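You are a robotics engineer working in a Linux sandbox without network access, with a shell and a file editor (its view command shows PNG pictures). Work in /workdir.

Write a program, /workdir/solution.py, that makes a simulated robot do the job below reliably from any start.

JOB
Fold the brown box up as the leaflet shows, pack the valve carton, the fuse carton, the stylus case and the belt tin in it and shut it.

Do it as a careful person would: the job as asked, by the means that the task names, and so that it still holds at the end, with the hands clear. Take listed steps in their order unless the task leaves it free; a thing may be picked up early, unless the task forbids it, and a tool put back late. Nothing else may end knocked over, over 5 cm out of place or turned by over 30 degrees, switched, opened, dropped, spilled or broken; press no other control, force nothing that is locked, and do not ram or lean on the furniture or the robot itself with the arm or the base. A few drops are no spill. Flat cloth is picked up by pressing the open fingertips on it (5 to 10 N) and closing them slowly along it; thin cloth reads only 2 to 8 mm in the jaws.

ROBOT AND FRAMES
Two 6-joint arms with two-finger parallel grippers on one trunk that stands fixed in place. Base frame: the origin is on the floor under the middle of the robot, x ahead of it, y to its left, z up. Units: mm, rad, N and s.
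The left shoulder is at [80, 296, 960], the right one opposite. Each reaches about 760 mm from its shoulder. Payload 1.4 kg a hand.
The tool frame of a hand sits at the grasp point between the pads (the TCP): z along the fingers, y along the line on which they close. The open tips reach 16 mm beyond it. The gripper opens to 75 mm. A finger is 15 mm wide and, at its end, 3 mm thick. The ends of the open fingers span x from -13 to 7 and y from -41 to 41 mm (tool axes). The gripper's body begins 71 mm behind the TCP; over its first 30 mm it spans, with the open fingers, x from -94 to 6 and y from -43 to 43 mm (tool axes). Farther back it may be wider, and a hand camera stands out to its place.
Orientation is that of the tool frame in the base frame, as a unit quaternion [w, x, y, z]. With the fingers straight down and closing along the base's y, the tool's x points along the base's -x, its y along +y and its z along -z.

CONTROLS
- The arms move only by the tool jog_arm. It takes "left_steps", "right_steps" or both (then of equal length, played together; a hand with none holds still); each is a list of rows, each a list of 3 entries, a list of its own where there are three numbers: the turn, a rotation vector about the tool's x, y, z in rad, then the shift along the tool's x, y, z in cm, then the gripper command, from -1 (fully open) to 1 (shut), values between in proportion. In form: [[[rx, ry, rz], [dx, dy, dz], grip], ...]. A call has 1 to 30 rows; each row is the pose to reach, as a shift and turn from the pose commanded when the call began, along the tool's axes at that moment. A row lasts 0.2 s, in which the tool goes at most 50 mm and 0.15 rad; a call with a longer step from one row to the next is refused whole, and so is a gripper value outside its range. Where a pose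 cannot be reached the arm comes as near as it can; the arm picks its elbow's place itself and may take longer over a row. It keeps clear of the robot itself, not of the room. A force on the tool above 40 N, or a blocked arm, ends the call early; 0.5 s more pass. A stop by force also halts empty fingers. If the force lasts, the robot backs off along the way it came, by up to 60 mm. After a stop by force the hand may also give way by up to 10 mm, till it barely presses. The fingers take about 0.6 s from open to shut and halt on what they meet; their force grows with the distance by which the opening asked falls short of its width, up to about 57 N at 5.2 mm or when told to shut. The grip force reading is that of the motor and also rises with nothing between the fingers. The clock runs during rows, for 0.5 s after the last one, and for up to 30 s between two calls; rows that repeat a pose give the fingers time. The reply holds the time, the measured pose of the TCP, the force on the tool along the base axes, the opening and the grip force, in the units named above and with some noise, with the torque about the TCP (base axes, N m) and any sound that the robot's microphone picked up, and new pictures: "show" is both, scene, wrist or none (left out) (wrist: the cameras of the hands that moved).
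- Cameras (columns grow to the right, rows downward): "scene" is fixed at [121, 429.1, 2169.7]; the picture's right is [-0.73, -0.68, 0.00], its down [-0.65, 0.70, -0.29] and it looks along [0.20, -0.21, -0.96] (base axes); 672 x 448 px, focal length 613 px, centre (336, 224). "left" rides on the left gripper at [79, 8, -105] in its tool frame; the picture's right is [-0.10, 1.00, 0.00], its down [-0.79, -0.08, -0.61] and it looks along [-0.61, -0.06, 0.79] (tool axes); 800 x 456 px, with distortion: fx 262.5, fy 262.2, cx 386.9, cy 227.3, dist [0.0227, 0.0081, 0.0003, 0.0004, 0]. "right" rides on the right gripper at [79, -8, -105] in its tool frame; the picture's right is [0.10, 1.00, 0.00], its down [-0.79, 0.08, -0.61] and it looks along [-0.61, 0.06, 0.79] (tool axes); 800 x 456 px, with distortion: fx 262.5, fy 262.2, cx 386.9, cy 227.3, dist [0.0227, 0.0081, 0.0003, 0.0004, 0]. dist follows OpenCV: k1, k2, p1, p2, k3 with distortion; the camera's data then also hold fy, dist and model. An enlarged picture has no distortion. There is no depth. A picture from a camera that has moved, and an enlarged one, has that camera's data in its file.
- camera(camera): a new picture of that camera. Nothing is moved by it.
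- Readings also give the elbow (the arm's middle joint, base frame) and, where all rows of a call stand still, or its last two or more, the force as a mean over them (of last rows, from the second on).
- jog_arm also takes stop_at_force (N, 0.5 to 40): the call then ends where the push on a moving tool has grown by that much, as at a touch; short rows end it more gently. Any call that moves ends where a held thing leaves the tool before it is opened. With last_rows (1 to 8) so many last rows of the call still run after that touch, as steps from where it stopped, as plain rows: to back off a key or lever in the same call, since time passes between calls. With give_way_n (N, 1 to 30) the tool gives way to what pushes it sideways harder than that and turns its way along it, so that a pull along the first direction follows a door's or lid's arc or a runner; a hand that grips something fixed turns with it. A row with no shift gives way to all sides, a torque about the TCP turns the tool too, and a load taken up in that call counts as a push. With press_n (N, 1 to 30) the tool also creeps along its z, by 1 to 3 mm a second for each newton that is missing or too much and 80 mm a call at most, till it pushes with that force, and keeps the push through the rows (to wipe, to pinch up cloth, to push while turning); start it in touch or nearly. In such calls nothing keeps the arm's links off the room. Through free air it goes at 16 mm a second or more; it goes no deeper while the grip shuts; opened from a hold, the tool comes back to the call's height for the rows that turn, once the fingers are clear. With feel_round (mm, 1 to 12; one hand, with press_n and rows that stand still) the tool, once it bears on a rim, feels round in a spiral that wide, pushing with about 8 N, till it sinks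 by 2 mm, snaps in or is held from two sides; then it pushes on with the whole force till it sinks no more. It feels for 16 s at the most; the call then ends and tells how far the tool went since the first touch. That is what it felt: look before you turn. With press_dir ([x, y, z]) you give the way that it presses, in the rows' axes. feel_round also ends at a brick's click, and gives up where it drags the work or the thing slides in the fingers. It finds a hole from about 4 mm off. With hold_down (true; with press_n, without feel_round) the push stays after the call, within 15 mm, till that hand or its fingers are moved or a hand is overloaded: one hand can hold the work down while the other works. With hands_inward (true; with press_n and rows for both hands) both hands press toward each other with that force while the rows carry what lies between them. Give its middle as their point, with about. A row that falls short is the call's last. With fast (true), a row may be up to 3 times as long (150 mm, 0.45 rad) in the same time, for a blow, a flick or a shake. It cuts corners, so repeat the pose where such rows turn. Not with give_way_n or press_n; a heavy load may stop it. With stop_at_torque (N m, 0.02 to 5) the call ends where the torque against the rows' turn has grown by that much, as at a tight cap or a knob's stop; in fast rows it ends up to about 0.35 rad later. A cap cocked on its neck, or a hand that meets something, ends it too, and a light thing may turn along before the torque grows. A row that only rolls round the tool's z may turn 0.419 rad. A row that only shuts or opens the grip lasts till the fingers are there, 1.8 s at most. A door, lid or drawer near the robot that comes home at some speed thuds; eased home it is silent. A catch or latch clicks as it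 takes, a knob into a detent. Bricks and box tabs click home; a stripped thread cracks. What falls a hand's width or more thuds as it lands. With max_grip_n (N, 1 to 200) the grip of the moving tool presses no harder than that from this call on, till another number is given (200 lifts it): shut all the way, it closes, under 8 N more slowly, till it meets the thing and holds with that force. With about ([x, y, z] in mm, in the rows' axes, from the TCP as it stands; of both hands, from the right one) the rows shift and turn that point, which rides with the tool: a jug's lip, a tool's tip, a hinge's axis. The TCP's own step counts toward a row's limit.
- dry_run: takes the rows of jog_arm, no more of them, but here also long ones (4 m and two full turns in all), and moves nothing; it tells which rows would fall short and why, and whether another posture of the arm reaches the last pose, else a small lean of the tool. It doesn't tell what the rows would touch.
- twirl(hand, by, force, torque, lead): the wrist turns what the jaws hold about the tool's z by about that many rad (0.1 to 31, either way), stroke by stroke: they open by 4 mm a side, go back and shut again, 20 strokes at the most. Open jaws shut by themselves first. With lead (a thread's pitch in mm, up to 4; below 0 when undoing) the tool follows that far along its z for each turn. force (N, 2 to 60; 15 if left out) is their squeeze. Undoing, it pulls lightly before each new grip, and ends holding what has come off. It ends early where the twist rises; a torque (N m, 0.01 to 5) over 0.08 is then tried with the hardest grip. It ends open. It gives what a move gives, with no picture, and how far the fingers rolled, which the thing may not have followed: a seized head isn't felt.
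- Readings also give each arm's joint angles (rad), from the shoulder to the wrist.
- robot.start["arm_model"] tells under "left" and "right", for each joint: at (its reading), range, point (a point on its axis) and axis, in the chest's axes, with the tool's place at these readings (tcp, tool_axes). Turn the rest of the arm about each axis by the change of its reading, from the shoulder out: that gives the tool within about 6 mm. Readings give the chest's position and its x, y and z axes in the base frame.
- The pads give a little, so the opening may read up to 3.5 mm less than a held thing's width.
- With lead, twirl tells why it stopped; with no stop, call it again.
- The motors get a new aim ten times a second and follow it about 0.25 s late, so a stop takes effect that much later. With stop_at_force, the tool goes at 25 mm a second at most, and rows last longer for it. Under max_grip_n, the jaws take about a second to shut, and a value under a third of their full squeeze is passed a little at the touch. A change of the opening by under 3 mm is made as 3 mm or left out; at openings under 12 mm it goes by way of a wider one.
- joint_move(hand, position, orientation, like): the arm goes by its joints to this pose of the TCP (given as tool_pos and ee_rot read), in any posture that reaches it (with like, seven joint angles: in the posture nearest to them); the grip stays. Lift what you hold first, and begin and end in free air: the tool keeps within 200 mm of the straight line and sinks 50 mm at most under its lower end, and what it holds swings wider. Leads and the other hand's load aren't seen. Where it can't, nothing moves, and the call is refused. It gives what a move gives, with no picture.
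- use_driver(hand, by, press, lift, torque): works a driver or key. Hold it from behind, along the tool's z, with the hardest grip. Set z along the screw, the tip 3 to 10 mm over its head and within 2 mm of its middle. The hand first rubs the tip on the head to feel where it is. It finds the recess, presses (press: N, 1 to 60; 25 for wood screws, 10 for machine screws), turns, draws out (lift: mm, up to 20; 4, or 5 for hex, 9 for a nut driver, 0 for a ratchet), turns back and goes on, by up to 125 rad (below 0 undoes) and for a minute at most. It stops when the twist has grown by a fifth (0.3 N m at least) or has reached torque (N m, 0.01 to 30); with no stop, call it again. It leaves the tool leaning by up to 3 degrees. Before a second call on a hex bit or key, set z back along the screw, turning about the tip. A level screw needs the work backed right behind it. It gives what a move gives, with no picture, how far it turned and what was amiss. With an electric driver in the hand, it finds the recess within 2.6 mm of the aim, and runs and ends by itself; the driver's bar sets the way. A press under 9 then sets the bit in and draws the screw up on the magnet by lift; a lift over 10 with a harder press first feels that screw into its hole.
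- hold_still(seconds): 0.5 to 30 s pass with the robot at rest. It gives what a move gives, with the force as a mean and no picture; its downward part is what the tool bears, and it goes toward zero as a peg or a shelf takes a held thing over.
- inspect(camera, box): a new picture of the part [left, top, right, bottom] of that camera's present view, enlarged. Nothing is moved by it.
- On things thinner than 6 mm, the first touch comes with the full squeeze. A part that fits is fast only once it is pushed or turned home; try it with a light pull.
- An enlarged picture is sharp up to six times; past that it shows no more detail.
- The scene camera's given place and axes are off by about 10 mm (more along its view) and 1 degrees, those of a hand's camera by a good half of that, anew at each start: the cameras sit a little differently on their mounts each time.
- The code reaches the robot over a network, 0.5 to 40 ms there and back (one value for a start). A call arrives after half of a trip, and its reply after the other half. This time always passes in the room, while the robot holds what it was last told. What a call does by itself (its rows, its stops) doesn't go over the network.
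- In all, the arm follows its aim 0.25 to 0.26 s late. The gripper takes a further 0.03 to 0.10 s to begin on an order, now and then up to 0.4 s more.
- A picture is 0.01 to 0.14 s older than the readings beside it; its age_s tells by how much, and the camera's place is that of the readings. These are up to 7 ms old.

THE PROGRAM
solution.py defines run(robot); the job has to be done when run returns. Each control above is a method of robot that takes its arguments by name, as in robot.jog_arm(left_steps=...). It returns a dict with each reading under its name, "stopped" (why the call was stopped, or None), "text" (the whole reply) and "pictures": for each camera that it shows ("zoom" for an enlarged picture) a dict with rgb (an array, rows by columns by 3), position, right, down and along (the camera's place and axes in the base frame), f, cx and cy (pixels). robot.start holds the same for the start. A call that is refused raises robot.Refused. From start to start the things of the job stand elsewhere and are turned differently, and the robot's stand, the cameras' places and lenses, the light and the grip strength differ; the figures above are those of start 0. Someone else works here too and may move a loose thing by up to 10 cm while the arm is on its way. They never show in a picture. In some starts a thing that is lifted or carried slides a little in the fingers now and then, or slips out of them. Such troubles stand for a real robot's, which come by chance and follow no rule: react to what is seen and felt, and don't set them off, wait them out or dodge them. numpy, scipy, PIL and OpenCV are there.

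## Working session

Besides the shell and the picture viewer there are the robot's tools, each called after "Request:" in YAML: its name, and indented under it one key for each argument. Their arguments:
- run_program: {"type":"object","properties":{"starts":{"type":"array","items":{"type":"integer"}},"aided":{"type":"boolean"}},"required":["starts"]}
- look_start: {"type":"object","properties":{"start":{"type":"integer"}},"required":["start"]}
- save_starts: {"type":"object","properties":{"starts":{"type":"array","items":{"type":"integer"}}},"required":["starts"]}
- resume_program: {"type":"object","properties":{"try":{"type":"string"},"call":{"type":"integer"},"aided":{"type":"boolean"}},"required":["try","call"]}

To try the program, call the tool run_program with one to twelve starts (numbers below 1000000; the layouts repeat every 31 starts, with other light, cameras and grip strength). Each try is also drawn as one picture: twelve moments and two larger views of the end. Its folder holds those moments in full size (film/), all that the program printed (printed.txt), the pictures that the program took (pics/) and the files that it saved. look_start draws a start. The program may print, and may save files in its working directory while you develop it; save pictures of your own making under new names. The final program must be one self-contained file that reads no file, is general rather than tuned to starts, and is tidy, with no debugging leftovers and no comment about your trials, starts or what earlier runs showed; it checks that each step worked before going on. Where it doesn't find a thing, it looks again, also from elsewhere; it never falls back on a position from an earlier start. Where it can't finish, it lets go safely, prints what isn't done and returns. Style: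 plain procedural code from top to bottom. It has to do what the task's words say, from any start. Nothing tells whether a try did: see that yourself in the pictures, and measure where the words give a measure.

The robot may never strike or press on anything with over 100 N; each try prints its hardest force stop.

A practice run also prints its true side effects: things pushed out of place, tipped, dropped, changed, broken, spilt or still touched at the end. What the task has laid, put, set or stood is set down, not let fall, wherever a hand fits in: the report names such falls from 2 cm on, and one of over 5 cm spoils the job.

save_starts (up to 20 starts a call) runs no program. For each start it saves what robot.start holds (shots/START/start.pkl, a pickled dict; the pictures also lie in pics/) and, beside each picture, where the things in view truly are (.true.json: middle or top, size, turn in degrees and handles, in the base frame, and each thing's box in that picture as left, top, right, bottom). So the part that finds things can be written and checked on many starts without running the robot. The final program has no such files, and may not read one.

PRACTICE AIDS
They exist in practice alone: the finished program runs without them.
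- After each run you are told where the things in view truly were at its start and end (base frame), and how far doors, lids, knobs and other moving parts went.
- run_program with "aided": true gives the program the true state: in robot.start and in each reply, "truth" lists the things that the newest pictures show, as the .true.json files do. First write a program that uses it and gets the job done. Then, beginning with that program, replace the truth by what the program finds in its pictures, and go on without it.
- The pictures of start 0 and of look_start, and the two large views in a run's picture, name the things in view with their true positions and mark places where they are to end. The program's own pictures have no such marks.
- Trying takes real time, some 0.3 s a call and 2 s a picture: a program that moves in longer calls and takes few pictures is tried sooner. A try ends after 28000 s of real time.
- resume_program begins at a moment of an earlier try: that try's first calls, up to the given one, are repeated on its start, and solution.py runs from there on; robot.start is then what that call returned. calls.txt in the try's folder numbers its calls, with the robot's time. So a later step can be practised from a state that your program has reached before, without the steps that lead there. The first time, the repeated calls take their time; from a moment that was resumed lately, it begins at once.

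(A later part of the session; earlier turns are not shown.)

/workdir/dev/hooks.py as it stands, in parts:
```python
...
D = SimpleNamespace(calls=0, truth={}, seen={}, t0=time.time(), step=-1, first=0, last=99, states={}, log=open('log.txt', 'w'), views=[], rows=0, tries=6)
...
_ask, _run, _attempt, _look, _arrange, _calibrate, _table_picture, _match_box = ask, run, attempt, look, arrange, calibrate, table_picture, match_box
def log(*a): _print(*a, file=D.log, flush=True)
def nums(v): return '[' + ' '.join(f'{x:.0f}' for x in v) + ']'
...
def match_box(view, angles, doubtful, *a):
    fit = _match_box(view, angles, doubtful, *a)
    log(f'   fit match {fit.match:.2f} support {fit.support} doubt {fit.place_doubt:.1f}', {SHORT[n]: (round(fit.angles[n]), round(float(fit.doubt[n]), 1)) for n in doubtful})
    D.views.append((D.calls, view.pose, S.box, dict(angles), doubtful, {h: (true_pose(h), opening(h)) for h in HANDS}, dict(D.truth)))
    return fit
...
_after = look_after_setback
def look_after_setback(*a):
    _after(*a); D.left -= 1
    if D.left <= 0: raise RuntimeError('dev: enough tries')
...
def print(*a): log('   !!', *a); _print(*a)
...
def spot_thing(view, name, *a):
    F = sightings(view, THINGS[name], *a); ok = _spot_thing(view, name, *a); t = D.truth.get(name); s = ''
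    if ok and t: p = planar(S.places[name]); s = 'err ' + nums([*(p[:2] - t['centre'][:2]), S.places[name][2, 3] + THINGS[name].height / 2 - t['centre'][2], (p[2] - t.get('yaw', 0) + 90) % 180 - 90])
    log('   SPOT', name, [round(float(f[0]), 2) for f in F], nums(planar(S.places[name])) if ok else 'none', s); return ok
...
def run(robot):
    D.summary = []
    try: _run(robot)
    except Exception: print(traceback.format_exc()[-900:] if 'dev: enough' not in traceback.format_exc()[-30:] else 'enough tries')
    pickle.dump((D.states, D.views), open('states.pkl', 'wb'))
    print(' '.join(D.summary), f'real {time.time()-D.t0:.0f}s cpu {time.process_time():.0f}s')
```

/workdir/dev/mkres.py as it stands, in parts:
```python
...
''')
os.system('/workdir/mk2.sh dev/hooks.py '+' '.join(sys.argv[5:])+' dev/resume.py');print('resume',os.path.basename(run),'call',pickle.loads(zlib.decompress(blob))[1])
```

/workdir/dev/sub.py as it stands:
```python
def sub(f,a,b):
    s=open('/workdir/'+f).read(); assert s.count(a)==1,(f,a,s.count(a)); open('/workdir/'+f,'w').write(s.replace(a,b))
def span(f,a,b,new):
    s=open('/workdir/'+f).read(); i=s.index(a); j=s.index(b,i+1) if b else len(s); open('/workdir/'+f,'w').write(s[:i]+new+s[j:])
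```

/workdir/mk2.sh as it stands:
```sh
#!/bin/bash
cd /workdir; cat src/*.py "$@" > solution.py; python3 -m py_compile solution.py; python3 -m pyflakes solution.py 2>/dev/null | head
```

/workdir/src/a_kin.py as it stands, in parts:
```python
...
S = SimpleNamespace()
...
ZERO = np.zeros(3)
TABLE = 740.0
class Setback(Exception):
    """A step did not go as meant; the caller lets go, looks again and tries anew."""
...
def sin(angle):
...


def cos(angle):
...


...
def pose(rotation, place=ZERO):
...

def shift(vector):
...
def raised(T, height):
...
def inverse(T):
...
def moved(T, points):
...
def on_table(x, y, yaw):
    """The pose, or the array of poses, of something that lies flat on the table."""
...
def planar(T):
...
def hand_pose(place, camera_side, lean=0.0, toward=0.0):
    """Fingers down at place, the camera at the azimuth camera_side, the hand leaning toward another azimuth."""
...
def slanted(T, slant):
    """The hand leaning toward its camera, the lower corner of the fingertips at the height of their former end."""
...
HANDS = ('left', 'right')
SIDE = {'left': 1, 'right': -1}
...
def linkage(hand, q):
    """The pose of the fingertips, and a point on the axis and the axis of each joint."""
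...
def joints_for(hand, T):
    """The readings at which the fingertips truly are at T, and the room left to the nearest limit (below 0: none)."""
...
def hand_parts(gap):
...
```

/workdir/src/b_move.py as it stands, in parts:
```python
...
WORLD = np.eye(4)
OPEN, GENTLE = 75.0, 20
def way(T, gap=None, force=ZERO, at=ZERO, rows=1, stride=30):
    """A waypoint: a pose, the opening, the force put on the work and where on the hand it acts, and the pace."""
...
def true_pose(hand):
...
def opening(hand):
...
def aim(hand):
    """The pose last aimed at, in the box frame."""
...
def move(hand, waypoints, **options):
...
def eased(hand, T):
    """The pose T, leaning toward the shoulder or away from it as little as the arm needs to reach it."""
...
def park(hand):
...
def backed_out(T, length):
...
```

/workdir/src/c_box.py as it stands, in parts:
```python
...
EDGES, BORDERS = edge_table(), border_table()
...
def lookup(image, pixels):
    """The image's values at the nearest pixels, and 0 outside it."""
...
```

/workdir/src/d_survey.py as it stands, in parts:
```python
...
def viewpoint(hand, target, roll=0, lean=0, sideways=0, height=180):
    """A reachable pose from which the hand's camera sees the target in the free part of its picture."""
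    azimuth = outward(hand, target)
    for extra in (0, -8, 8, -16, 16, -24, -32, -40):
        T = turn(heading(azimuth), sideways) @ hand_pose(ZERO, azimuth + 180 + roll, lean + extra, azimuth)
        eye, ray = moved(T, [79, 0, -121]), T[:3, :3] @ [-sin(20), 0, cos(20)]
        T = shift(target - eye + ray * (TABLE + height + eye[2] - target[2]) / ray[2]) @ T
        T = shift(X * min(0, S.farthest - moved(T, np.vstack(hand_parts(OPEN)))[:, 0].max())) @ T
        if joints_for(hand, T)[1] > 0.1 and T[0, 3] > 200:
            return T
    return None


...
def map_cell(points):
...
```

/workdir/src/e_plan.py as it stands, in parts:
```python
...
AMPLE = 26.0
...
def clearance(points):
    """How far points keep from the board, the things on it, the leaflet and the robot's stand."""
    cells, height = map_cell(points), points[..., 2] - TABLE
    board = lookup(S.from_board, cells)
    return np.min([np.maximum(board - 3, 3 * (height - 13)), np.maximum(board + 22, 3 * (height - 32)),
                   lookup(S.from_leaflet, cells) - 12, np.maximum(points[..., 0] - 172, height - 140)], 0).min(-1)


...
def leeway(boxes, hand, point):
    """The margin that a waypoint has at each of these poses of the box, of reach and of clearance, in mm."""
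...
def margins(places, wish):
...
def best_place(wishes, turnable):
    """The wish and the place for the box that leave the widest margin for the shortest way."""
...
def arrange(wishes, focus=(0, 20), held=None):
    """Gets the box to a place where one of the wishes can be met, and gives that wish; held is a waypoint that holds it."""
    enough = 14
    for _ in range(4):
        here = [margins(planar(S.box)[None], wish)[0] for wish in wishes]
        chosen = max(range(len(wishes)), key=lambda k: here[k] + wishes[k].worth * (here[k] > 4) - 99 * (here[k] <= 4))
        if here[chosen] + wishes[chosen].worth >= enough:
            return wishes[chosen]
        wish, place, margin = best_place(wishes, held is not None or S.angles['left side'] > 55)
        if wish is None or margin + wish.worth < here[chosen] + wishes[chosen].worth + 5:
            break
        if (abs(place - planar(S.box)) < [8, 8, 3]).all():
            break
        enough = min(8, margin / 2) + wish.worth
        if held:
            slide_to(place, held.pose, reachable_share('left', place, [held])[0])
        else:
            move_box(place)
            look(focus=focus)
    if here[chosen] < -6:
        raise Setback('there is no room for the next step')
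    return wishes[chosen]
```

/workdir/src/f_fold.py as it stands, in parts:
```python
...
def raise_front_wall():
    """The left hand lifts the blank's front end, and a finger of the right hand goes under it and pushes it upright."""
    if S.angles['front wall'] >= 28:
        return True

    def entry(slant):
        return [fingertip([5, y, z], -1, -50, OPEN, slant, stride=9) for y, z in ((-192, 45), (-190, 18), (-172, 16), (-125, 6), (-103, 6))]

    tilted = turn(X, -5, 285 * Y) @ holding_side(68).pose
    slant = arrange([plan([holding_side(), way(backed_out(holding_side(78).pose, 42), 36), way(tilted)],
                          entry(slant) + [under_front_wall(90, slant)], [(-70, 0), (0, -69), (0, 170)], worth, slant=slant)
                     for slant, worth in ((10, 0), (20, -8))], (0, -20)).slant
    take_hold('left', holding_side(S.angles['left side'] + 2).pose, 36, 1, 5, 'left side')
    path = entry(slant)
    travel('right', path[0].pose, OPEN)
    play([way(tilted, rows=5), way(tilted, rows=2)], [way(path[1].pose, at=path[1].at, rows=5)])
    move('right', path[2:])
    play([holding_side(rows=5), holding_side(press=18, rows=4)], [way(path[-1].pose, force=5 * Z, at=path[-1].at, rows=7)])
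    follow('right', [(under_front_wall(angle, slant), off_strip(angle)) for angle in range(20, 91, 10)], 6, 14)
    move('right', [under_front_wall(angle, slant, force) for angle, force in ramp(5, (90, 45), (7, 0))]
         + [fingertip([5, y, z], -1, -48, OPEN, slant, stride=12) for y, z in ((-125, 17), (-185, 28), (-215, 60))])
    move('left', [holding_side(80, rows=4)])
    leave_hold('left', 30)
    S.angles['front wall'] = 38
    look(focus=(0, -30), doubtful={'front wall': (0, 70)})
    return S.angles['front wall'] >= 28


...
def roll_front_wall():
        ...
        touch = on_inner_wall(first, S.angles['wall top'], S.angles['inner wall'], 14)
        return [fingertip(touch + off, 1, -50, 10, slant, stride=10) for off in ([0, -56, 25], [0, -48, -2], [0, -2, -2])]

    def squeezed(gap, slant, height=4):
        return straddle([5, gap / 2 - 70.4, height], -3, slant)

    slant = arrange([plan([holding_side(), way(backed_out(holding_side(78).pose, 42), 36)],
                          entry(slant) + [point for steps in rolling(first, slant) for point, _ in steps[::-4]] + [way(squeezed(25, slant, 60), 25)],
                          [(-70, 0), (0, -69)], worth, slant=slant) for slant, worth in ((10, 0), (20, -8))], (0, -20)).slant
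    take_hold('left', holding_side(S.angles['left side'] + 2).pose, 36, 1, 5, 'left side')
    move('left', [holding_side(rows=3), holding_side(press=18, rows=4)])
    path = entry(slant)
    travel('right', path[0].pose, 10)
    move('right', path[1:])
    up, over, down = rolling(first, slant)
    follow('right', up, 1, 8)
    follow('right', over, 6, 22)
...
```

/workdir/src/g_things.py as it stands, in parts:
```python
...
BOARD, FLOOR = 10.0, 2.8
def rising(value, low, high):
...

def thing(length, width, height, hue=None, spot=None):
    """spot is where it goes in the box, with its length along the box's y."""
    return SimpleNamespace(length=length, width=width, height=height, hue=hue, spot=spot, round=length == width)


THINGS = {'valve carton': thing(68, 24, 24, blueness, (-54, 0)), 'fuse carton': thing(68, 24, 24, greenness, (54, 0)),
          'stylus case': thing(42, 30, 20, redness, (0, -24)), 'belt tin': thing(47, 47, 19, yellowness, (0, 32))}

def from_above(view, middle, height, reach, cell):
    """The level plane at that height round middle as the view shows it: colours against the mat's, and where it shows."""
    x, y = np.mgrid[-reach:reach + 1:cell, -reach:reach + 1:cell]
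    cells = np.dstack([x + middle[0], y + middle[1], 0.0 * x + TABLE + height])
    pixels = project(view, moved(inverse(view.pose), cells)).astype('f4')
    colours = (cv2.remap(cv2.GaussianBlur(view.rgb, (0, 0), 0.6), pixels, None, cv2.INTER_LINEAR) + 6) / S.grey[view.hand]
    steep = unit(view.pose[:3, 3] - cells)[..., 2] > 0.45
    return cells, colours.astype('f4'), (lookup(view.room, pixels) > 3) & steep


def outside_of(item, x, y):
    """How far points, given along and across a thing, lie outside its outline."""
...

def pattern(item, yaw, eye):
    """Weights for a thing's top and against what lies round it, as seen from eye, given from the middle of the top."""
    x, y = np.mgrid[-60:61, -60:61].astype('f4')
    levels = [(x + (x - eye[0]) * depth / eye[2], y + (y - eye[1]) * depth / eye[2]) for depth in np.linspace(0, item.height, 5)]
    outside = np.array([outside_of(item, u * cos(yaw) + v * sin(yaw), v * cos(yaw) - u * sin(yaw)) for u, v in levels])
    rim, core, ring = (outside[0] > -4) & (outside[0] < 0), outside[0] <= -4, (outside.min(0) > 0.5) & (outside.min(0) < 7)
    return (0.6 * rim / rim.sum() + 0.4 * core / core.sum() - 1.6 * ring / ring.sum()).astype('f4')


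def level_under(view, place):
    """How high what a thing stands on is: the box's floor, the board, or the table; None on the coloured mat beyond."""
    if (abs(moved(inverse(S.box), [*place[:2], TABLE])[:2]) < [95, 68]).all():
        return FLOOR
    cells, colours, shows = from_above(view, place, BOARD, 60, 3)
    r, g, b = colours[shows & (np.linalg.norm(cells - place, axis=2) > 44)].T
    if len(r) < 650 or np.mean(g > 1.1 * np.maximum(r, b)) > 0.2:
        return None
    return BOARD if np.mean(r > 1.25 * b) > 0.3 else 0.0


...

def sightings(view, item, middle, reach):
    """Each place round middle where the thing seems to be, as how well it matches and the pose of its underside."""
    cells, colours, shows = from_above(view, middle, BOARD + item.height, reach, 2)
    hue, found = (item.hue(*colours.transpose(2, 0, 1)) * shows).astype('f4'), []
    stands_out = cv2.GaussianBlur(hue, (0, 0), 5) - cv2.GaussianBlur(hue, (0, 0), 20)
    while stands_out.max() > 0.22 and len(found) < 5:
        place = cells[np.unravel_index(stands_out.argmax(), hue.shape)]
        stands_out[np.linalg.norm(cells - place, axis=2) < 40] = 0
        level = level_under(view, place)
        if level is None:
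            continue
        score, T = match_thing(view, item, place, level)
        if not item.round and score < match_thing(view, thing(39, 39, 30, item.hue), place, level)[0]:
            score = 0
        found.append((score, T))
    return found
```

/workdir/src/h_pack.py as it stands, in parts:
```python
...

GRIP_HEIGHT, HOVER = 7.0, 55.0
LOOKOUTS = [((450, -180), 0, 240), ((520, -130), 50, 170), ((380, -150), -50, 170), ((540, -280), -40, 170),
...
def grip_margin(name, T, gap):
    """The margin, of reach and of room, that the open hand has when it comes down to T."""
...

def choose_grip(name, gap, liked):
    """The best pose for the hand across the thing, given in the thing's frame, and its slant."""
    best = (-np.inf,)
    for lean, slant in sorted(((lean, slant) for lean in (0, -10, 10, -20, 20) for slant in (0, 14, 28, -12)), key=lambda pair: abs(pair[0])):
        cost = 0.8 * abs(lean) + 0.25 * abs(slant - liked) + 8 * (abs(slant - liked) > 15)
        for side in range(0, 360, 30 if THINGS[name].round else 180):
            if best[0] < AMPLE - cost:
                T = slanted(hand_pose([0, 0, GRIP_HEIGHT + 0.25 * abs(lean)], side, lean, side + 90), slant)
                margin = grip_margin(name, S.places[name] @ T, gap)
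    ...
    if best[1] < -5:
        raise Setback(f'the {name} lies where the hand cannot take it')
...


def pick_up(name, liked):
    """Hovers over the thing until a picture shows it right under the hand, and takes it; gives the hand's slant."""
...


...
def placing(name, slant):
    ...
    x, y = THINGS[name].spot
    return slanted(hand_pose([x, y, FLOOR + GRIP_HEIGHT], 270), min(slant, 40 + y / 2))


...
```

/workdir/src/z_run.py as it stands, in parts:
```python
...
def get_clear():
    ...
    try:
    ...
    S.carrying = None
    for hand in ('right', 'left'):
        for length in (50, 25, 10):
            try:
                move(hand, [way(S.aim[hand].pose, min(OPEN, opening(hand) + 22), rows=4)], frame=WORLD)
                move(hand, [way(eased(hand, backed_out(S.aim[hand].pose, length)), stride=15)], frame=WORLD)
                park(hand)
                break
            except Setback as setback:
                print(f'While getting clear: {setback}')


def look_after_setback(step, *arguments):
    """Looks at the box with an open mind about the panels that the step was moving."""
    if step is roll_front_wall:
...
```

```bash
cd /workdir; cat dev/lib.py; cat > /tmp/a.py <<'EOF'
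exec(open('/workdir/dev/lib.py').read())
np.set_printoptions(precision=0,suppress=True)
S.errors={h:np.zeros(15) for h in HANDS}
for b in ((387,265,-10),(390,222,-18),(450,280,-3)):
  S.box=on_table(*b);S.farthest=moved(S.box,EDGES.point)[:,0].max()
  for hand,ps in (('left',[(-80, -10, 0, 230), (80, -10, 0, 230), (95, 0, -25, 130),(20, -35, 0, 130), (-95, 0, 25, 130), (0, 22, 0, 130),(-30, -15, -35, 120), (30, -15, 35, 120)]),):
    for p in ps:
        T=viewpoint(hand,moved(S.box,[0,10+40*SIDE[hand],0]),*p)
        if T is None: print(p,None);continue
        q=joints_for(hand,T)[0];_,pts,_=linkage(hand,q)
        print(p,T[:3,3],'cam',moved(T,[90,0,-125]),'wrist',pts[3],pts[4],'elbow',pts[2],np.degrees(q))
EOF
python3 /tmp/a.py; grep -c . runs/080_start3/log.txt; grep -B2 "meet the robot" runs/080_start3/log.txt | grep "^#" | head -3; sed -n 14,20p runs/080_start14/calls.txt | cut -c1-250
```

```text
"""loads src/*.py as a module namespace for offline work"""
import glob,pickle,sys,json,numpy as np
exec(''.join(open(f).read() for f in sorted(glob.glob('/workdir/src/*.py'))),globals())
np.set_printoptions(precision=1,suppress=True,linewidth=200)
def load_survey(d):
    st,shots=pickle.load(open(d+'/survey.pkl','rb'));vars(S).update(st);return shots
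def truth_of(n): return {t['name']:t for t in json.load(open(f'/workdir/shots/{n%31}/pics/000_scene.true.json'))['things']}
(-80, -10, 0, 230) [344. 362. 970.] cam [ 303.  449. 1090.] wrist [ 309.  317. 1224.] [ 322.  318. 1151.] elbow [  57.  300. 1223.] [ -4.  -5. 109.  66.  90. -81.]
(80, -10, 0, 230) [348. 262. 970.] cam [ 315.  172. 1090.] wrist [ 310.  304. 1224.] [ 322.  305. 1151.] elbow [  57.  300. 1223.] [ -1.  -5. 109.  66.  90.  81.]
(95, 0, -25, 130) [395. 359. 870.] cam [ 404.  331. 1021.] wrist [ 399.  482. 1090.] [ 386.  475. 1016.] elbow [ 195.  372. 1188.] [-28.  30.  97.  65.  68.  67.]
(20, -35, 0, 130) [271. 299. 870.] cam [131. 262. 924.] wrist [ 157.  307. 1104.] [ 200.  311. 1043.] elbow [ -87.  289. 1164.] [ -4. -39. 157.  27.  89.  18.]
(-95, 0, 25, 130) [399. 270. 870.] cam [ 405.  299. 1021.] wrist [ 414.  147. 1090.] [ 400.  153. 1016.] elbow [ 200.  239. 1188.] [ 23.  30.  97.  65. 112. -67.]
(0, 22, 0, 130) [414. 315. 870.] cam [ 357.  313. 1013.] wrist [ 519.  319. 1108.] [ 501.  319. 1036.] elbow [ 269.  309. 1144.] [-2. 46. 66. 82. 90. -0.]
(-30, -15, -35, 120) [327. 411. 860.] cam [215. 501. 917.] wrist [ 321.  506. 1098.] [ 313.  499. 1025.] elbow [ 143.  366. 1210.] [-38.  19. 111.  58.  53. -64.]
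(30, -15, 35, 120) [335. 212. 860.] cam [232. 113. 917.] wrist [ 337.  117. 1098.] [ 329.  123. 1025.] elbow [ 149.  242. 1210.] [ 33.  19. 111.  58. 127.  64.]
(-80, -10, 0, 230) [361. 324. 970.] cam [ 331.  415. 1090.] wrist [ 320.  283. 1224.] [ 333.  283. 1151.] elbow [  68.  299. 1224.] [  4.  -3. 106.  66.  90. -81.]
(80, -10, 0, 230) [352. 224. 970.] cam [ 307.  139. 1090.] wrist [ 319.  271. 1224.] [ 332.  269. 1151.] elbow [  68.  299. 1224.] [  6.  -3. 106.  66.  90.  81.]
(95, 0, -25, 130) [411. 314. 870.] cam [ 416.  285. 1021.] wrist [ 431.  435. 1090.] [ 417.  430. 1016.] elbow [ 211.  355. 1184.] [-20.  32.  94.  66.  67.  68.]
(20, -35, 0, 130) [280. 270. 870.] cam [136. 252. 924.] wrist [ 168.  294. 1104.] [ 211.  292. 1043.] elbow [ -74.  308. 1175.] [  3. -36. 156.  25.  89.  19.]
(-95, 0, 25, 130) [403. 225. 870.] cam [ 413.  253. 1021.] wrist [ 401.  102. 1090.] [ 389.  109. 1016.] elbow [ 199.  220. 1184.] [ 30.  32.  94.  66. 113. -68.]
(0, 22, 0, 130) [407. 269. 870.] cam [ 331.  276. 1004.] wrist [ 477.  263. 1121.] [ 469.  264. 1046.] elbow [ 232.  285. 1176.] [ 5. 35. 81. 70. 90.  0.]
(-30, -15, -35, 120) [350. 375. 860.] cam [251. 478. 917.] wrist [ 355.  468. 1099.] [ 347.  464. 1025.] elbow [ 158.  356. 1208.] [-30.  21. 109.  58.  53. -62.]
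(30, -15, 35, 120) [332. 176. 860.] cam [217.  91. 917.] wrist [ 321.   82. 1099.] [ 314.   89. 1025.] elbow [ 147.  228. 1208.] [ 40.  21. 109.  58. 127.  62.]
(-80, -10, 0, 230) [399. 376. 970.] cam [ 356.  461. 1090.] wrist [ 366.  330. 1224.] [ 379.  331. 1151.] elbow [ 115.  305. 1222.] [ -6.   8.  96.  67.  90. -81.]
(80, -10, 0, 230) [407. 276. 970.] cam [ 377.  185. 1090.] wrist [ 367.  317. 1224.] [ 380.  318. 1151.] elbow [ 115.  303. 1222.] [-3.  8. 96. 67. 90. 81.]
(95, 0, -25, 130) [451. 374. 870.] cam [ 461.  347. 1021.] wrist [ 449.  496. 1090.] [ 438.  490. 1016.] elbow [ 233.  387. 1159.] [-27.  41.  79.  70.  67.  71.]
(20, -35, 0, 130) [328. 310. 870.] cam [190. 269. 924.] wrist [ 214.  315. 1104.] [ 257.  320. 1043.] elbow [ -15.  292. 1206.] [ -6. -21. 149.  17.  89.  19.]
(-95, 0, 25, 130) [457. 286. 870.] cam [ 463.  315. 1021.] wrist [ 475.  165. 1090.] [ 462.  169. 1016.] elbow [ 244.  240. 1159.] [ 18.  41.  79.  70. 113. -71.]
(0, 22, 0, 130) [454. 330. 870.] cam [ 378.  324. 1004.] wrist [ 524.  335. 1121.] [ 517.  335. 1046.] elbow [ 274.  316. 1139.] [-4. 47. 61. 78. 90.  0.]
(-30, -15, -35, 120) [380. 425. 860.] cam [266. 511. 917.] wrist [ 368.  515. 1099.] [ 363.  512. 1025.] elbow [ 176.  381. 1194.] [-35.  28.  98.  58.  53. -57.]
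(30, -15, 35, 120) [396. 226. 860.] cam [295. 123. 917.] wrist [ 397.  134. 1099.] [ 392.  136. 1025.] elbow [ 187.  237. 1194.] [ 26.  28.  98.  58. 127.  57.]
792
#13 snapshot<sight_blank
#14 travel<take_calibration_shots L d[-129 7 2] F[-0 1 -1] g74.9/0
#18 get_clear L d[0 0 0] F[-1 0 -0] g74.9/0
14 31.6 s jog_arm
15 33.1 s jog_arm
16 34.4 s jog_arm
17 35.1 s jog_arm
18 36.5 s jog_arm
19 37.2 s jog_arm
20 38.5 s jog_arm
```

```bash
cd /workdir; cat > /tmp/e.py <<'EOF'
exec(open('/workdir/dev/sub.py').read())
sub('src/d_survey.py',"""        T = shift(X * min(0, S.farthest - moved(T, np.vstack(hand_parts(OPEN)))[:, 0].max())) @ T
        if joints_for(hand, T)[1] > 0.1 and T[0, 3] > 200:""","""        ahead = moved(T, np.vstack(hand_parts(OPEN)))[:, 0]
        T = shift(X * max(190 - ahead.min(), min(0, S.farthest - ahead.max()))) @ T
        if joints_for(hand, T)[1] > 0.1:""")
sub('src/e_plan.py','''    """How far points keep from the board, the things on it, the leaflet and the robot's stand."""
    cells, height = map_cell(points), points[..., 2] - TABLE
    board = lookup(S.from_board, cells)
    return np.min([np.maximum(board - 3, 3 * (height - 13)), np.maximum(board + 22, 3 * (height - 32)),
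                   lookup(S.from_leaflet, cells) - 12, np.maximum(points[..., 0] - 172, height - 140)], 0).min(-1)''',
'''    """How far points keep from the board, the things on it, the leaflet, and the robot's stand and shoulders."""
    cells, (x, y, height) = map_cell(points), np.moveaxis(points - TABLE * Z, -1, 0)
    board = lookup(S.from_board, cells)
    return np.min([np.maximum(board - 3, 3 * (height - 13)), np.maximum(board + 22, 3 * (height - 32)),
                   lookup(S.from_leaflet, cells) - 12, np.maximum(x - 172, height - 140),
                   np.hypot(x - 60, abs(y) - 300) - 95], 0).min(-1)''')
sub('src/f_fold.py',"for angle in range(20, 91, 10)], 6, 14)","for angle in (40, 55, 65, 75, 85, 92, 98)], 5, 14)")
sub('src/f_fold.py',"""    if S.angles['front wall'] >= 28:
        return True""","""    if S.angles['front wall'] >= 25:
        return True""")
sub('src/f_fold.py',"return S.angles['front wall'] >= 28","return S.angles['front wall'] >= 25")
sub('src/g_things.py','''    """How high what a thing stands on is: the box's floor, the board, or the table; None on the coloured mat beyond."""
    if (abs(moved(inverse(S.box), [*place[:2], TABLE])[:2]) < [95, 68]).all():
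        return FLOOR
    cells, colours, shows = from_above(view, place, BOARD, 60, 3)
    r, g, b = colours[shows & (np.linalg.norm(cells - place, axis=2) > 44)].T
    if len(r) < 650 or np.mean(g > 1.1 * np.maximum(r, b)) > 0.2:
        return None
    return BOARD if np.mean(r > 1.25 * b) > 0.3 else 0.0
''','''    """How high what a thing stands on is (the box's floor, the board or the table), and how unlikely the place is.

    The green mat beyond the board holds other work, some of it in like colours.
    """
    if (abs(moved(inverse(S.box), [*place[:2], TABLE])[:2]) < [95, 68]).all():
        return FLOOR, 0
    cells, colours, shows = from_above(view, place, BOARD, 60, 3)
    r, g, b = colours[shows & (np.linalg.norm(cells - place, axis=2) > 44)].T
    if len(r) < 650:
        return BOARD, 1
    return BOARD if np.mean(r > 1.25 * b) > 0.3 else 0.0, 0.3 * rising(np.mean(g > 1.1 * np.maximum(r, b)), 0.2, 0.55)
''')
sub('src/g_things.py',"""        level = level_under(view, place)
        if level is None:
            continue
        score, T""","""        level, doubt = level_under(view, place)
        score, T""")
sub('src/g_things.py',"found.append((score, T))","found.append((score - doubt, T))")
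span('src/h_pack.py','def choose_grip','def pick_up','''def gripping(place, camera_side, lean, slant):
    """The hand with its pads on the middle of a thing that stands at place."""
    T = hand_pose(place + Z * (GRIP_HEIGHT + 0.25 * abs(lean)), camera_side, lean, camera_side + 90)
    return slanted(T, slant) @ shift([0, 0, 5 / cos(slant)])


def choose_grip(name, gap, liked):
    """The best pose for the hand across the thing, given in the thing's frame, and its slant."""
    item, best = THINGS[name], (-np.inf,)
    leans = [lean for lean in (0, -10, 10, -20, 20) if item.width / 2 * sin(abs(lean)) + 0.25 * abs(lean) < item.height - 12]
    for lean, slant in ((lean, slant) for lean in leans for slant in (0, 14, 28, 38, 48, -12)):
        cost = 0.8 * abs(lean) + 0.25 * abs(slant - liked) + 8 * (abs(slant - liked) > 15)
        for side in range(0, 360, 30 if item.round else 180):
            if best[0] < AMPLE - cost:
                T = gripping(ZERO, side, lean, slant)
                margin = grip_margin(name, S.places[name] @ T, gap)
                best = max(best, (margin - cost - 50 * (margin < 1), margin, slant, T), key=lambda option: option[0])
    if best[1] < -5:
        raise Setback(f'the {name} lies where the hand cannot take it')
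    return best[3], best[2]


''')
sub('src/h_pack.py',"GRIP_HEIGHT, HOVER = 7.0, 55.0","GRIP_HEIGHT, HOVER = 12.0, 55.0")
sub('src/h_pack.py',"return slanted(hand_pose([x, y, FLOOR + GRIP_HEIGHT], 270), min(slant, 40 + y / 2))","return gripping(np.array([x, y, FLOOR]), 270, 0, min(slant, 40 + y / 2))")
span('src/z_run.py',"    for hand in ('right', 'left'):\n        for length","def look_after",'''    for hand in ('right', 'left'):
        T = S.aim[hand].pose
        for goal in (backed_out(T, 50), shift([10, 0, 50]) @ T, shift([40, 0, 25]) @ T):
            try:
                move(hand, [way(S.aim[hand].pose, min(OPEN, opening(hand) + 22), rows=4)], frame=WORLD)
                move(hand, [way(eased(hand, goal), stride=15)], frame=WORLD)
                park(hand)
                break
            except Setback as setback:
                print(f'While getting clear: {setback}')


''')
# hooks: keep the pictures of the thing finder
sub('dev/hooks.py',"""    F = sightings(view, THINGS[name], *a); ok""","""    D.spots.append((D.calls, name, a, view.pose, S.box, S.grey, {h: (true_pose(h), opening(h)) for h in HANDS}, dict(D.truth))); keep(view)
    F = sightings(view, THINGS[name], *a); ok""")
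sub('dev/hooks.py',"""    D.views.append((D.calls,""","""    keep(view); D.views.append((D.calls,""")
sub('dev/hooks.py',"def log(*a):","""D.spots, D.pics = [], {}
def keep(view):
    if D.calls not in D.pics: D.pics[D.calls] = (cv2.imencode('.jpg', view.rgb.astype('u1')[..., ::-1], [1, 96])[1], view.hand, view.focal, view.centre, view.dist)
def log(*a):""")
sub('dev/hooks.py',"pickle.dump((D.states, D.views), open","pickle.dump((D.states, D.views, D.spots, D.pics), open")
EOF
python3 /tmp/e.py; ./mk2.sh dev/hooks.py; OMP_NUM_THREADS=1 python3 -u dev/t_plan.py 0 12 > /tmp/p0.txt 2>&1 & python3 dev/t_things.py | cut -c1-900; wait; cat /tmp/p0.txt; cat dev/t_plan.py
```

```text
valve carton 1:0.87/4 3:0.88/-1 5:0.82/-5 6:0.91/2 7:0.41/27m 8:0.88/0 9:0.85/4 10:0.94/-5 11:0.91/0 13:0.96/-3 16:0.95/2 17:0.93/2 18:0.80/-5 20:0.92/2 23:0.87/2 25:0.92/0 26:0.96/5 28:0.91/4 29:0.93/4 30:0.95/3 
   BAD 0:0.61@401,-24 1:0.72@690,-350 1:0.72@313,-130 6:0.66@332,-46 7:0.41@355,10 15:0.61@750,-398 17:0.70@721,-417 20:0.63@354,-200 23:0.72@330,-222 27:0.69@446,-134 28:0.61@691,-306 28:0.70@328,-60
fuse carton 1:0.86/3 2:0.84/5 3:0.93/0 4:0.87/1 5:0.87/-2 6:0.91/1 8:0.81/-3 10:0.87/-4 11:0.87/1 13:0.89/-2 16:0.92/3 18:0.84/-4 19:0.89/1 23:0.89/1 25:0.80/1 26:0.95/4 28:0.80/5 29:0.91/5 30:0.93/4 
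   BAD 0:0.68@462,-54 1:0.45@691,-353 1:0.48@603,-383 2:0.71@350,-144 3:0.43@526,-278 3:0.54@619,-278 4:0.49@717,-341 4:0.78@437,-112 5:0.48@527,-432 5:0.59@673,-435 5:0.52@631,-434 6:0.49@761,-336 6:0.40@680,-354 9:0.57@777,-413 9:0.46@760,-413 14:0.43@702,-347 15:0.50@683,-425 15:0.46@646,-441 17:0.57@686,-449 17:0.55@684,-449 19:0.46@617,-322 20:0.45@712,-399 21:0.57@739,-419 21:0.57@738,-419 23:0.47@720,-542 23:0.67@702,-487 24:0.61@698,-524 24:0.61@698,-524 27:0.52@742,-443 28:0.50@651,-342 28:0.42@648,-342 30:0.42@710,-486 30:0.55@692,-433 30:0.56@692,-433
stylus case 3:0.94/1 5:0.87/-1 6:0.91/2 8:0.95/0 10:0.96/-7 11:0.84/-2 18:0.87/-1 19:0.93/0 22:0.82/-1 24:0.81/-1 25:0.93/0 26:0.96/3 28:0.79/2 29:0.88/0 
   BAD 9:0.70@508,-112 9:0.50@607,-377 21:0.54@641,-381 23:0.52@541,-507 30:0.47@526,-462
belt tin 3:0.58/0 5:0.90/0 7:0.50/0m 8:0.94/0 10:0.96/0 11:0.70/0 13:0.89/0 14:0.90/0 16:0.91/0 18:0.87/0 22:0.56/0 25:0.92/0 26:0.82/0 29:0.77/0 
   BAD 8:0.43@463,-167 18:0.44@578,-219 24:0.45@473,-146
time 0.724663503708378 1.9985878467559814
0 | 26* 26 18*|19 25* 26*|26*|12*|12*v|26|26* 26 26* 26*|26* 26* 21* 26|26* 26v 18|26v 26*|8*v g26/s38/l0|8v g26/s38/l0|24*v g26/s38/l-10|24v g26/s38/l0|26  33s
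Not done: roll the front wall over the ears; lock the tabs; fold the left wing; fold the right wing; fold the lid's flap; raise the back wall; pack the valve carton; pack the fuse carton; pack the stylus case; pack the belt tin; shut the lid.
12 | 26 26 26*|26 25 26*|25*|17*|<roll the front wall over the ears: there is no room for the next step>  13s
"""runs all steps on an ideal kinematic robot over the rough maps: places, margins, reach errors"""
exec(open('/workdir/dev/lib.py').read())
import time
L=pickle.load(open('/workdir/dev/layouts.pkl','rb'));verbose=len(sys.argv)==2;out=[];rowsn=[0,0]
def ask(control,**k):
    rowsn[0]+=1
    for h in HANDS:
        if h+'_steps' in k: rowsn[1]+=len(k[h+'_steps']);G[h]=(1-k[h+'_steps'][-1][2])*37.5
    S.heard+='click'*('press_wall_top' in [f.function for f in __import__('inspect').stack(0)[:6]]);return {'stopped':None}
G={h:75 for h in HANDS};opening=lambda h:G[h];squeeze=lambda h:50;read_joints=lambda h:S.joints[h]
def clamp(h,*a): set_jaws(h,0)
def look(focus=(0,20),doubtful=None,guesses=None):
    park('right')
    if guesses: S.angles.update(guesses[0][0])
    for roll,extra in ((0,0),(65,20),(-65,20),(0,90)):
        T=viewpoint('left',moved(S.box,[*focus,0]),roll,height=max(160,clear_height()+10)+extra)
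        if T is not None:break
        out.append(f'[noview{roll}]')
    travel('left',T,OPEN,frame=WORLD)
snapshot=view_of=lambda h:None;see_box=lambda *a:True;true_pose=lambda h:S.aim[h].pose
def spot_thing(view,name,*a):
    if name not in S.places: S.places[name]=ITEMS[name]
    return True
_cg=choose_grip
def choose_grip(name,gap,liked):
    T,sl=_cg(name,gap,liked);out.append(f'g{grip_margin(name,S.places[name]@T,gap):.0f}/s{sl}/l{np.degrees(np.arcsin(T[2,1])):.0f}');return T,sl
_arr=arrange
def arrange(w,*a,**k):
    b=S.box;c=_arr(w,*a,**k);m=margins(planar(S.box)[None],c)[0]
    if verbose: print('   ',sys._getframe(1).f_code.co_name,planar(S.box),f'{m:.0f}','moved' if b is not S.box else '',{k:v for k,v in vars(c).items() if k in('slant','lean','worth')},getattr(c,'flap',None) and (c.flap.name,c.flap.camera_side%360))
    out.append(f"{m:.0f}{'*' if b is not S.box else ''}{'v' if c.worth else ''}");return c
def attempt(what,step,*a):
    if step is survey:return True
    out.append('|')
    try: ok=step(*a)
    except Setback as e: out.append(f'<{what}: {e}>');return False
    return ok
def begin(n):
    global ITEMS
    T=truth_of(n);ITEMS={k:raised(on_table(*T[k]['centre'][:2],T[k].get('yaw',0)),10) for k in THINGS};S.places={};S.packed={}
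    vars(S).update(L[n]);S.errors={h:np.zeros(15) for h in HANDS};S.angles=dict(FLAT);S.heard='';S.adrift=set();S.carrying=None
    S.aim={h:way(rest_pose(h),75) for h in HANDS};S.command={h:rest_pose(h) for h in HANDS};S.joints={h:joints_for(h,rest_pose(h))[0] for h in HANDS};S.lag={h:np.zeros(6) for h in HANDS}
get_clear=lambda:None
try: exec(open('/workdir/dev/t_plan_more.py').read())
except FileNotFoundError: pass
for n in map(int,sys.argv[1:] or range(31)):
    out.clear();rowsn[:]=0,0;t=time.time();run(n);print(n,' '.join(out).replace(' | ','|'),rowsn if verbose else '',f'{time.time()-t:.0f}s')
```

```bash
cd /workdir; cat > /tmp/e.py <<'EOF'
exec(open('/workdir/dev/sub.py').read())
span('src/g_things.py','def pattern(','def sightings','''def outlines(item, yaw, eye):
    """How far the cells round a thing's top lie outside that top, and outside all of it as seen from eye."""
    x, y = np.mgrid[-60:61, -60:61].astype('f4')
    levels = [(x + (x - eye[0]) * depth / eye[2], y + (y - eye[1]) * depth / eye[2]) for depth in np.linspace(0, item.height, 5)]
    outside = np.array([outside_of(item, u * cos(yaw) + v * sin(yaw), v * cos(yaw) - u * sin(yaw)) for u, v in levels])
    return outside[0], outside.min(0)


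def pattern(off_top, off_thing):
    """Weights for a thing's top and against what lies round it."""
    rim, core, ring = (off_top > -4) & (off_top < 0), off_top <= -4, (off_thing > 0.5) & (off_thing < 7)
    return (0.6 * rim / rim.sum() + 0.4 * core / core.sum() - 1.6 * ring / ring.sum()).astype('f4')


def level_under(view, place):
    """How high what a thing stands on is: the box's floor, the board, or the table; None where too little shows."""
    if (abs(moved(inverse(S.box), [*place[:2], TABLE])[:2]) < [95, 68]).all():
        return FLOOR
    cells, colours, shows = from_above(view, place, BOARD, 60, 3)
    r, g, b = colours[shows & (np.linalg.norm(cells - place, axis=2) > 44)].T
    if len(r) < 650:
        return None
    return BOARD if np.mean(r > 1.25 * b) > 0.3 else 0.0


def match_thing(view, item, place, level):
    """How well a thing near place matches the view at best, and the pose of its underside then.

    A match counts less on the green mat, which holds other work in like colours.
    """
    cells, colours, shows = from_above(view, place, level + item.height, 88, 1)
    (r, g, b), palest = colours.transpose(2, 0, 1), colours.min(2)
    white = rising(palest / np.median(palest[shows]), 1.25, 1.5) * rising(palest / colours.max(2), 0.62, 0.75)
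    likeness = np.where(shows, np.maximum(item.hue(r, g, b), white), 0.3).astype('f4')
    score, middle, yaw = -np.inf, place, 0
    for turns in ([0], [0]) if item.round else (range(0, 180, 10), range(-8, 9, 2)):
        score, eye = -np.inf, view.pose[:3, 3] - [*middle[:2], cells[0, 0, 2]]
        for tried in yaw + np.array(turns):
            scores = cv2.matchTemplate(likeness, pattern(*outlines(item, tried, eye)), cv2.TM_CCORR)
            if scores.max() > score:
                score, yaw, (row, column) = scores.max(), tried, np.unravel_index(scores.argmax(), scores.shape)
        middle = cells[row + 60, column + 60]
    green = np.where(shows, g > 1.1 * np.maximum(r, b), 0.3)[row:row + 121, column:column + 121]
    on_green = green[abs(outlines(item, yaw, eye)[1] - 10) < 8].mean()
    return score - 0.35 * rising(on_green, 0.12, 0.3), raised(on_table(*middle[:2], yaw), level)


''')
sub('src/g_things.py',"""        level, doubt = level_under(view, place)
""","""        level = level_under(view, place)
        if level is None:
            continue
""")
sub('src/g_things.py',"found.append((score - doubt, T))","found.append((score, T))")
EOF
python3 /tmp/e.py; ./mk2.sh dev/hooks.py; WHY=roll_front_wall OMP_NUM_THREADS=1 python3 -u dev/t_plan.py 12 > /tmp/p0.txt 2>&1 & python3 dev/t_things.py | cut -c1-900; wait; cat /tmp/p0.txt | cut -c1-220
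```

```text
valve carton 1:0.87/4 3:0.94/-1 5:0.82/-5 6:0.91/2 7:0.41/27m 8:0.88/0 9:0.85/4 10:0.94/-5 11:0.91/0 13:0.96/-3 16:0.95/2 17:0.93/2 18:0.80/-5 20:0.92/2 23:0.87/2 25:0.92/0 26:0.96/5 28:0.91/4 29:0.93/4 30:0.95/3 
   BAD 0:0.61@401,-24 1:0.72@313,-130 6:0.66@332,-46 7:0.41@355,10 15:0.61@750,-398 20:0.63@354,-200 23:0.72@330,-222 27:0.69@446,-134 28:0.70@328,-60 30:0.46@760,-460
fuse carton 1:0.86/3 2:0.84/5 3:0.93/0 4:0.87/1 5:0.87/-2 6:0.91/1 8:0.81/-3 10:0.87/-4 11:0.87/1 13:0.89/-2 16:0.92/3 18:0.84/-4 19:0.89/1 23:0.89/1 25:0.80/1 26:0.95/4 28:0.80/5 29:0.91/5 30:0.93/4 
   BAD 0:0.68@462,-54 1:0.45@691,-353 1:0.48@603,-383 2:0.71@350,-144 3:0.45@619,-278 4:0.78@437,-112 5:0.59@673,-435 5:0.44@631,-434 9:0.57@777,-413 15:0.46@646,-441 17:0.57@686,-449 17:0.55@684,-449 19:0.48@617,-322 20:0.45@712,-399 21:0.57@739,-419 21:0.57@738,-419 23:0.70@702,-487 24:0.61@698,-524 24:0.61@698,-524 27:0.52@742,-443 28:0.50@651,-342 28:0.42@648,-342 30:0.60@692,-433 30:0.62@692,-433
stylus case 3:0.94/1 5:0.87/-1 6:0.91/2 8:0.95/0 10:0.96/-7 11:0.84/-2 18:0.87/-1 19:0.93/0 22:0.82/-1 24:0.81/-1 25:0.93/0 26:0.96/3 28:0.79/2 29:0.88/0 
   BAD 9:0.70@508,-112 9:0.45@607,-377 21:0.49@641,-381 23:0.47@541,-507 30:0.42@526,-462
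belt tin 3:0.58/0 5:0.90/0 7:0.50/0m 8:0.94/0 10:0.96/0 11:0.70/0 13:0.89/0 14:0.90/0 16:0.91/0 18:0.87/0 22:0.56/0 25:0.92/0 26:0.82/0 29:0.77/0 
   BAD 8:0.43@463,-167 18:0.44@578,-219 24:0.45@473,-146
time 0.7329525909116191 1.9591517448425293
    arrange [450.1 281.9  -3. ] 26  {'worth': 0} ('left side', 270)
    arrange [450.1 281.9  -3. ] 26  {'worth': 0, 'lean': 20} ('left side', 270)
    arrange [370. 352. -24.] 26 moved {'worth': 0} None
    arrange [370. 352. -24.] 26  {'worth': 0} ('right side', 270)
    arrange [370. 352. -24.] 25  {'worth': 0, 'lean': 20} ('right side', 90)
    arrange [370. 352. -10.] 26 moved {'worth': 0} None
    arrange [418. 340. -10.] 25 moved {'worth': 0} None
    arrange [418. 292.   4.] 17 moved {'worth': 0, 'slant': 10} None
roll_front_wall here [418. 292.   4.] near 244.0 left 608.0
  best [346. 208. -10.] 0 foot 27 boxclear 54 [('l', 59, 14), ('l', 23, 4), ('r', 115, 3), ('r', 120, 0), ('r', 150, 12), ('r', 177, 23), ('r', 167, 15), ('r', 180, 33), ('r', 181, 29), ('r', 178, 24), ('r', 46, 40), ('r
  best [358. 220.  -3.] 8 foot 38 boxclear 62 [('l', 83, 26), ('l', 55, 8), ('r', 131, 30), ('r', 136, 12), ('r', 164, 13), ('r', 192, 36), ('r', 179, 34), ('r', 199, 38), ('r', 198, 38), ('r', 193, 36), ('r', 51, 40), (
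  chosen (array([358., 220.,  -3.]), np.float64(8.11209294803595))
Not done: roll the front wall over the ears; lock the tabs; fold the left wing; fold the right wing; fold the lid's flap; raise the back wall; pack the valve carton; pack the fuse carton; pack the stylus case; pack the b
12 | 26 26 26*|26 25 26*|25*|17*|<roll the front wall over the ears: there is no room for the next step> [141, 1373] 17s
```

```bash
cd /workdir; cat > /tmp/e.py <<'EOF'
exec(open('/workdir/dev/sub.py').read())
sub('src/g_things.py',"""    A match counts less on the green mat, which holds other work in like colours.
""","""    A match counts less on the green mat, which holds other work in like colours, and where a label is lacking.
""")
span('src/g_things.py',"    green = np.where(shows","def sightings",'''    (off_top, off_thing), window = outlines(item, yaw, eye), np.s_[row:row + 121, column:column + 121]
    on_green = np.where(shows, g > 1.1 * np.maximum(r, b), 0.3)[window][abs(off_thing - 10) < 8].mean()
    unlabelled = item.labelled and (white * shows)[window][off_top < 0].mean() < 0.1
    return score - 0.35 * max(rising(on_green, 0.12, 0.3), unlabelled), raised(on_table(*middle[:2], yaw), level)


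''')
span('src/g_things.py',"def thing(","def from_above",'''def thing(length, width, height, hue, spot=None, labelled=False):
    """spot is where it goes in the box, with its length along the box's y; a labelled thing has a white end."""
    return SimpleNamespace(length=length, width=width, height=height, hue=hue, spot=spot, labelled=labelled, round=length == width)


THINGS = {'valve carton': thing(68, 24, 24, blueness, (-54, 0), True),
          'fuse carton': thing(68, 24, 24, greenness, (54, 0), True),
          'stylus case': thing(42, 30, 20, redness, (0, -24)),
          'belt tin': thing(47, 47, 19, yellowness, (0, 32))}


''')
EOF
python3 /tmp/e.py; ./mk2.sh dev/hooks.py; cat dev/t_plan_more.py; cat >> dev/t_plan_more.py <<'EOF'
if verbose:
    _mb=move_box
    def move_box(p): a=planar(S.box);_mb(p);print('      move_box',a,'->',p,'got',planar(S.box))
EOF
OMP_NUM_THREADS=1 python3 -u dev/t_plan.py 12 > /tmp/p0.txt 2>&1 & python3 dev/t_things.py | cut -c1-900 | head -4; wait; cat /tmp/p0.txt | cut -c1-220
```

```text
import os
if os.environ.get('WHY'):
    _arr2=arrange
    def arrange(w,*a,**k):
        who=sys._getframe(1).f_code.co_name
        if who in os.environ['WHY'].split(','):
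            print(who,'here',planar(S.box),'near',S.near_edge,'left',S.left_edge)
            for wish in w:
                m=margins(PLACES,wish);i=m.argmax();B=on_table(*PLACES[i:i+1].T)
                print('  best',PLACES[i],f'{m[i]:.0f} foot {footing(B,wish.rests)[0]:.0f} boxclear {clearance(placed_at(B,box_corners()))[0]:.0f}',[(h[0],round(200*(joints_for(h,B[0]@p.pose)[1]-.02)),round(leeway(B,h,p)[0])) for h,p in wish.ways])
            print('  chosen',best_place(w,True)[1:])
        return _arr2(w,*a,**k)
valve carton 1:0.87/4 3:0.94/-1 5:0.82/-5 6:0.91/2 7:MISS 8:0.88/0 9:0.85/4 10:0.94/-5 11:0.91/0 13:0.96/-3 16:0.95/2 17:0.93/2 18:0.80/-5 20:0.92/2 23:0.87/2 25:0.92/0 26:0.96/5 28:0.91/4 29:0.93/4 30:0.95/3 
   BAD 0:0.61@401,-24 1:0.72@313,-130 6:0.66@332,-46 15:0.61@750,-398 20:0.63@354,-200 23:0.72@330,-222 27:0.69@446,-134 28:0.70@328,-60 30:0.46@760,-460
fuse carton 1:0.86/3 2:0.84/5 3:0.93/0 4:0.87/1 5:0.87/-2 6:0.91/1 8:0.81/-3 10:0.87/-4 11:0.87/1 13:0.89/-2 16:0.92/3 18:0.84/-4 19:0.89/1 23:0.89/1 25:0.80/1 26:0.95/4 28:0.80/5 29:0.91/5 30:0.93/4 
   BAD 0:0.68@462,-54 1:0.45@691,-353 2:0.71@350,-144 4:0.78@437,-112 21:0.57@739,-419 21:0.57@738,-419 27:0.52@742,-443 28:0.42@648,-342
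    raise_flap [450.1 281.9  -3. ] 26  {'worth': 0} ('left side', 270)
    fold_flap [450.1 281.9  -3. ] 26  {'worth': 0, 'lean': 20} ('left side', 270)
    fold_flap [370. 352. -24.] 26 moved {'worth': 0} None
    raise_flap [370. 352. -24.] 26  {'worth': 0} ('right side', 270)
    fold_flap [370. 352. -24.] 25  {'worth': 0, 'lean': 20} ('right side', 90)
    fold_flap [370. 352. -10.] 26 moved {'worth': 0} None
      move_box [370. 352. -10.] -> [418. 340. -10.] got [418. 340. -10.]
    fold_ears [418. 340. -10.] 25 moved {'worth': 0} None
      move_box [418. 340. -10.] -> [418. 292.   4.] got [418. 292.   4.]
    raise_front_wall [418. 292.   4.] 17 moved {'worth': 0, 'slant': 10} None
      move_box [418. 292.   4.] -> [358. 220.  -3.] got [364.  227.2  -2.3]
Not done: roll the front wall over the ears; lock the tabs; fold the left wing; fold the right wing; fold the lid's flap; raise the back wall; pack the valve carton; pack the fuse carton; pack the stylus case; pack the b
12 | 26 26 26*|26 25 26*|25*|17*|<roll the front wall over the ears: there is no room for the next step> [141, 1373] 16s
```

```bash
cd /workdir; cat >> dev/t_plan_more.py <<'EOF'
if verbose:
    _arr3=arrange
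    def arrange(w,*a,**k):
        try: return _arr3(w,*a,**k)
        except Setback:
            B=S.box[None]
            for wish in w: print('  FAIL',margins(planar(S.box)[None],wish),[(h[0],round(200*(joints_for(h,B[0]@p.pose)[1]-.02)),round(leeway(B,h,p)[0])) for h,p in wish.ways])
            print(best_place(w,True)[1:])
            raise
EOF
OMP_NUM_THREADS=1 python3 -u dev/t_plan.py 12 | tail -6 | cut -c1-400
```

```text
      move_box [418. 292.   4.] -> [358. 220.  -3.] got [364.  227.2  -2.3]
  FAIL [-48.4] [('l', 82, 32), ('l', 53, 13), ('r', 173, 60), ('r', 177, 20), ('r', 203, 21), ('r', 207, 65), ('r', 209, 57), ('r', 105, 67), ('r', 210, 66), ('r', 208, 65), ('r', -48, -48), ('r', -55, -55), ('r', 70, 68), ('r', -84, -84)]
  FAIL [-11.2] [('l', 82, 32), ('l', 53, 13), ('r', 142, 40), ('r', 147, 13), ('r', 175, 13), ('r', 194, 44), ('r', 190, 42), ('r', 174, 46), ('r', 201, 45), ('r', 196, 44), ('r', 23, 23), ('r', 17, 17), ('r', 140, 47), ('r', -11, -11)]
(array([358., 220.,  -3.]), np.float64(8.11209294803595))
Not done: roll the front wall over the ears; lock the tabs; fold the left wing; fold the right wing; fold the lid's flap; raise the back wall; pack the valve carton; pack the fuse carton; pack the stylus case; pack the belt tin; shut the lid.
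12 | 26 26 26*|26 25 26*|25*|17*|<roll the front wall over the ears: there is no room for the next step> [141, 1373] 14s
```

```bash
cd /workdir; cat > /tmp/e.py <<'EOF'
exec(open('/workdir/dev/sub.py').read())
sub('src/e_plan.py',"        if (abs(place - planar(S.box)) < [8, 8, 3]).all():","        if here[chosen] > 0 and (abs(place - planar(S.box)) < [8, 8, 3]).all():")
sub('src/f_fold.py',"[(-70, 0), (0, -69)], worth, slant=slant) for slant, worth in ((10, 0), (20, -8))], (0, -20)).slant","[(-70, 0), (0, -69)], worth, slant=slant) for slant, worth in ((10, 0), (20, -6), (28, -14))], (0, -20)).slant")
EOF
python3 /tmp/e.py; ./mk2.sh dev/hooks.py
```

```text
(no output)
```

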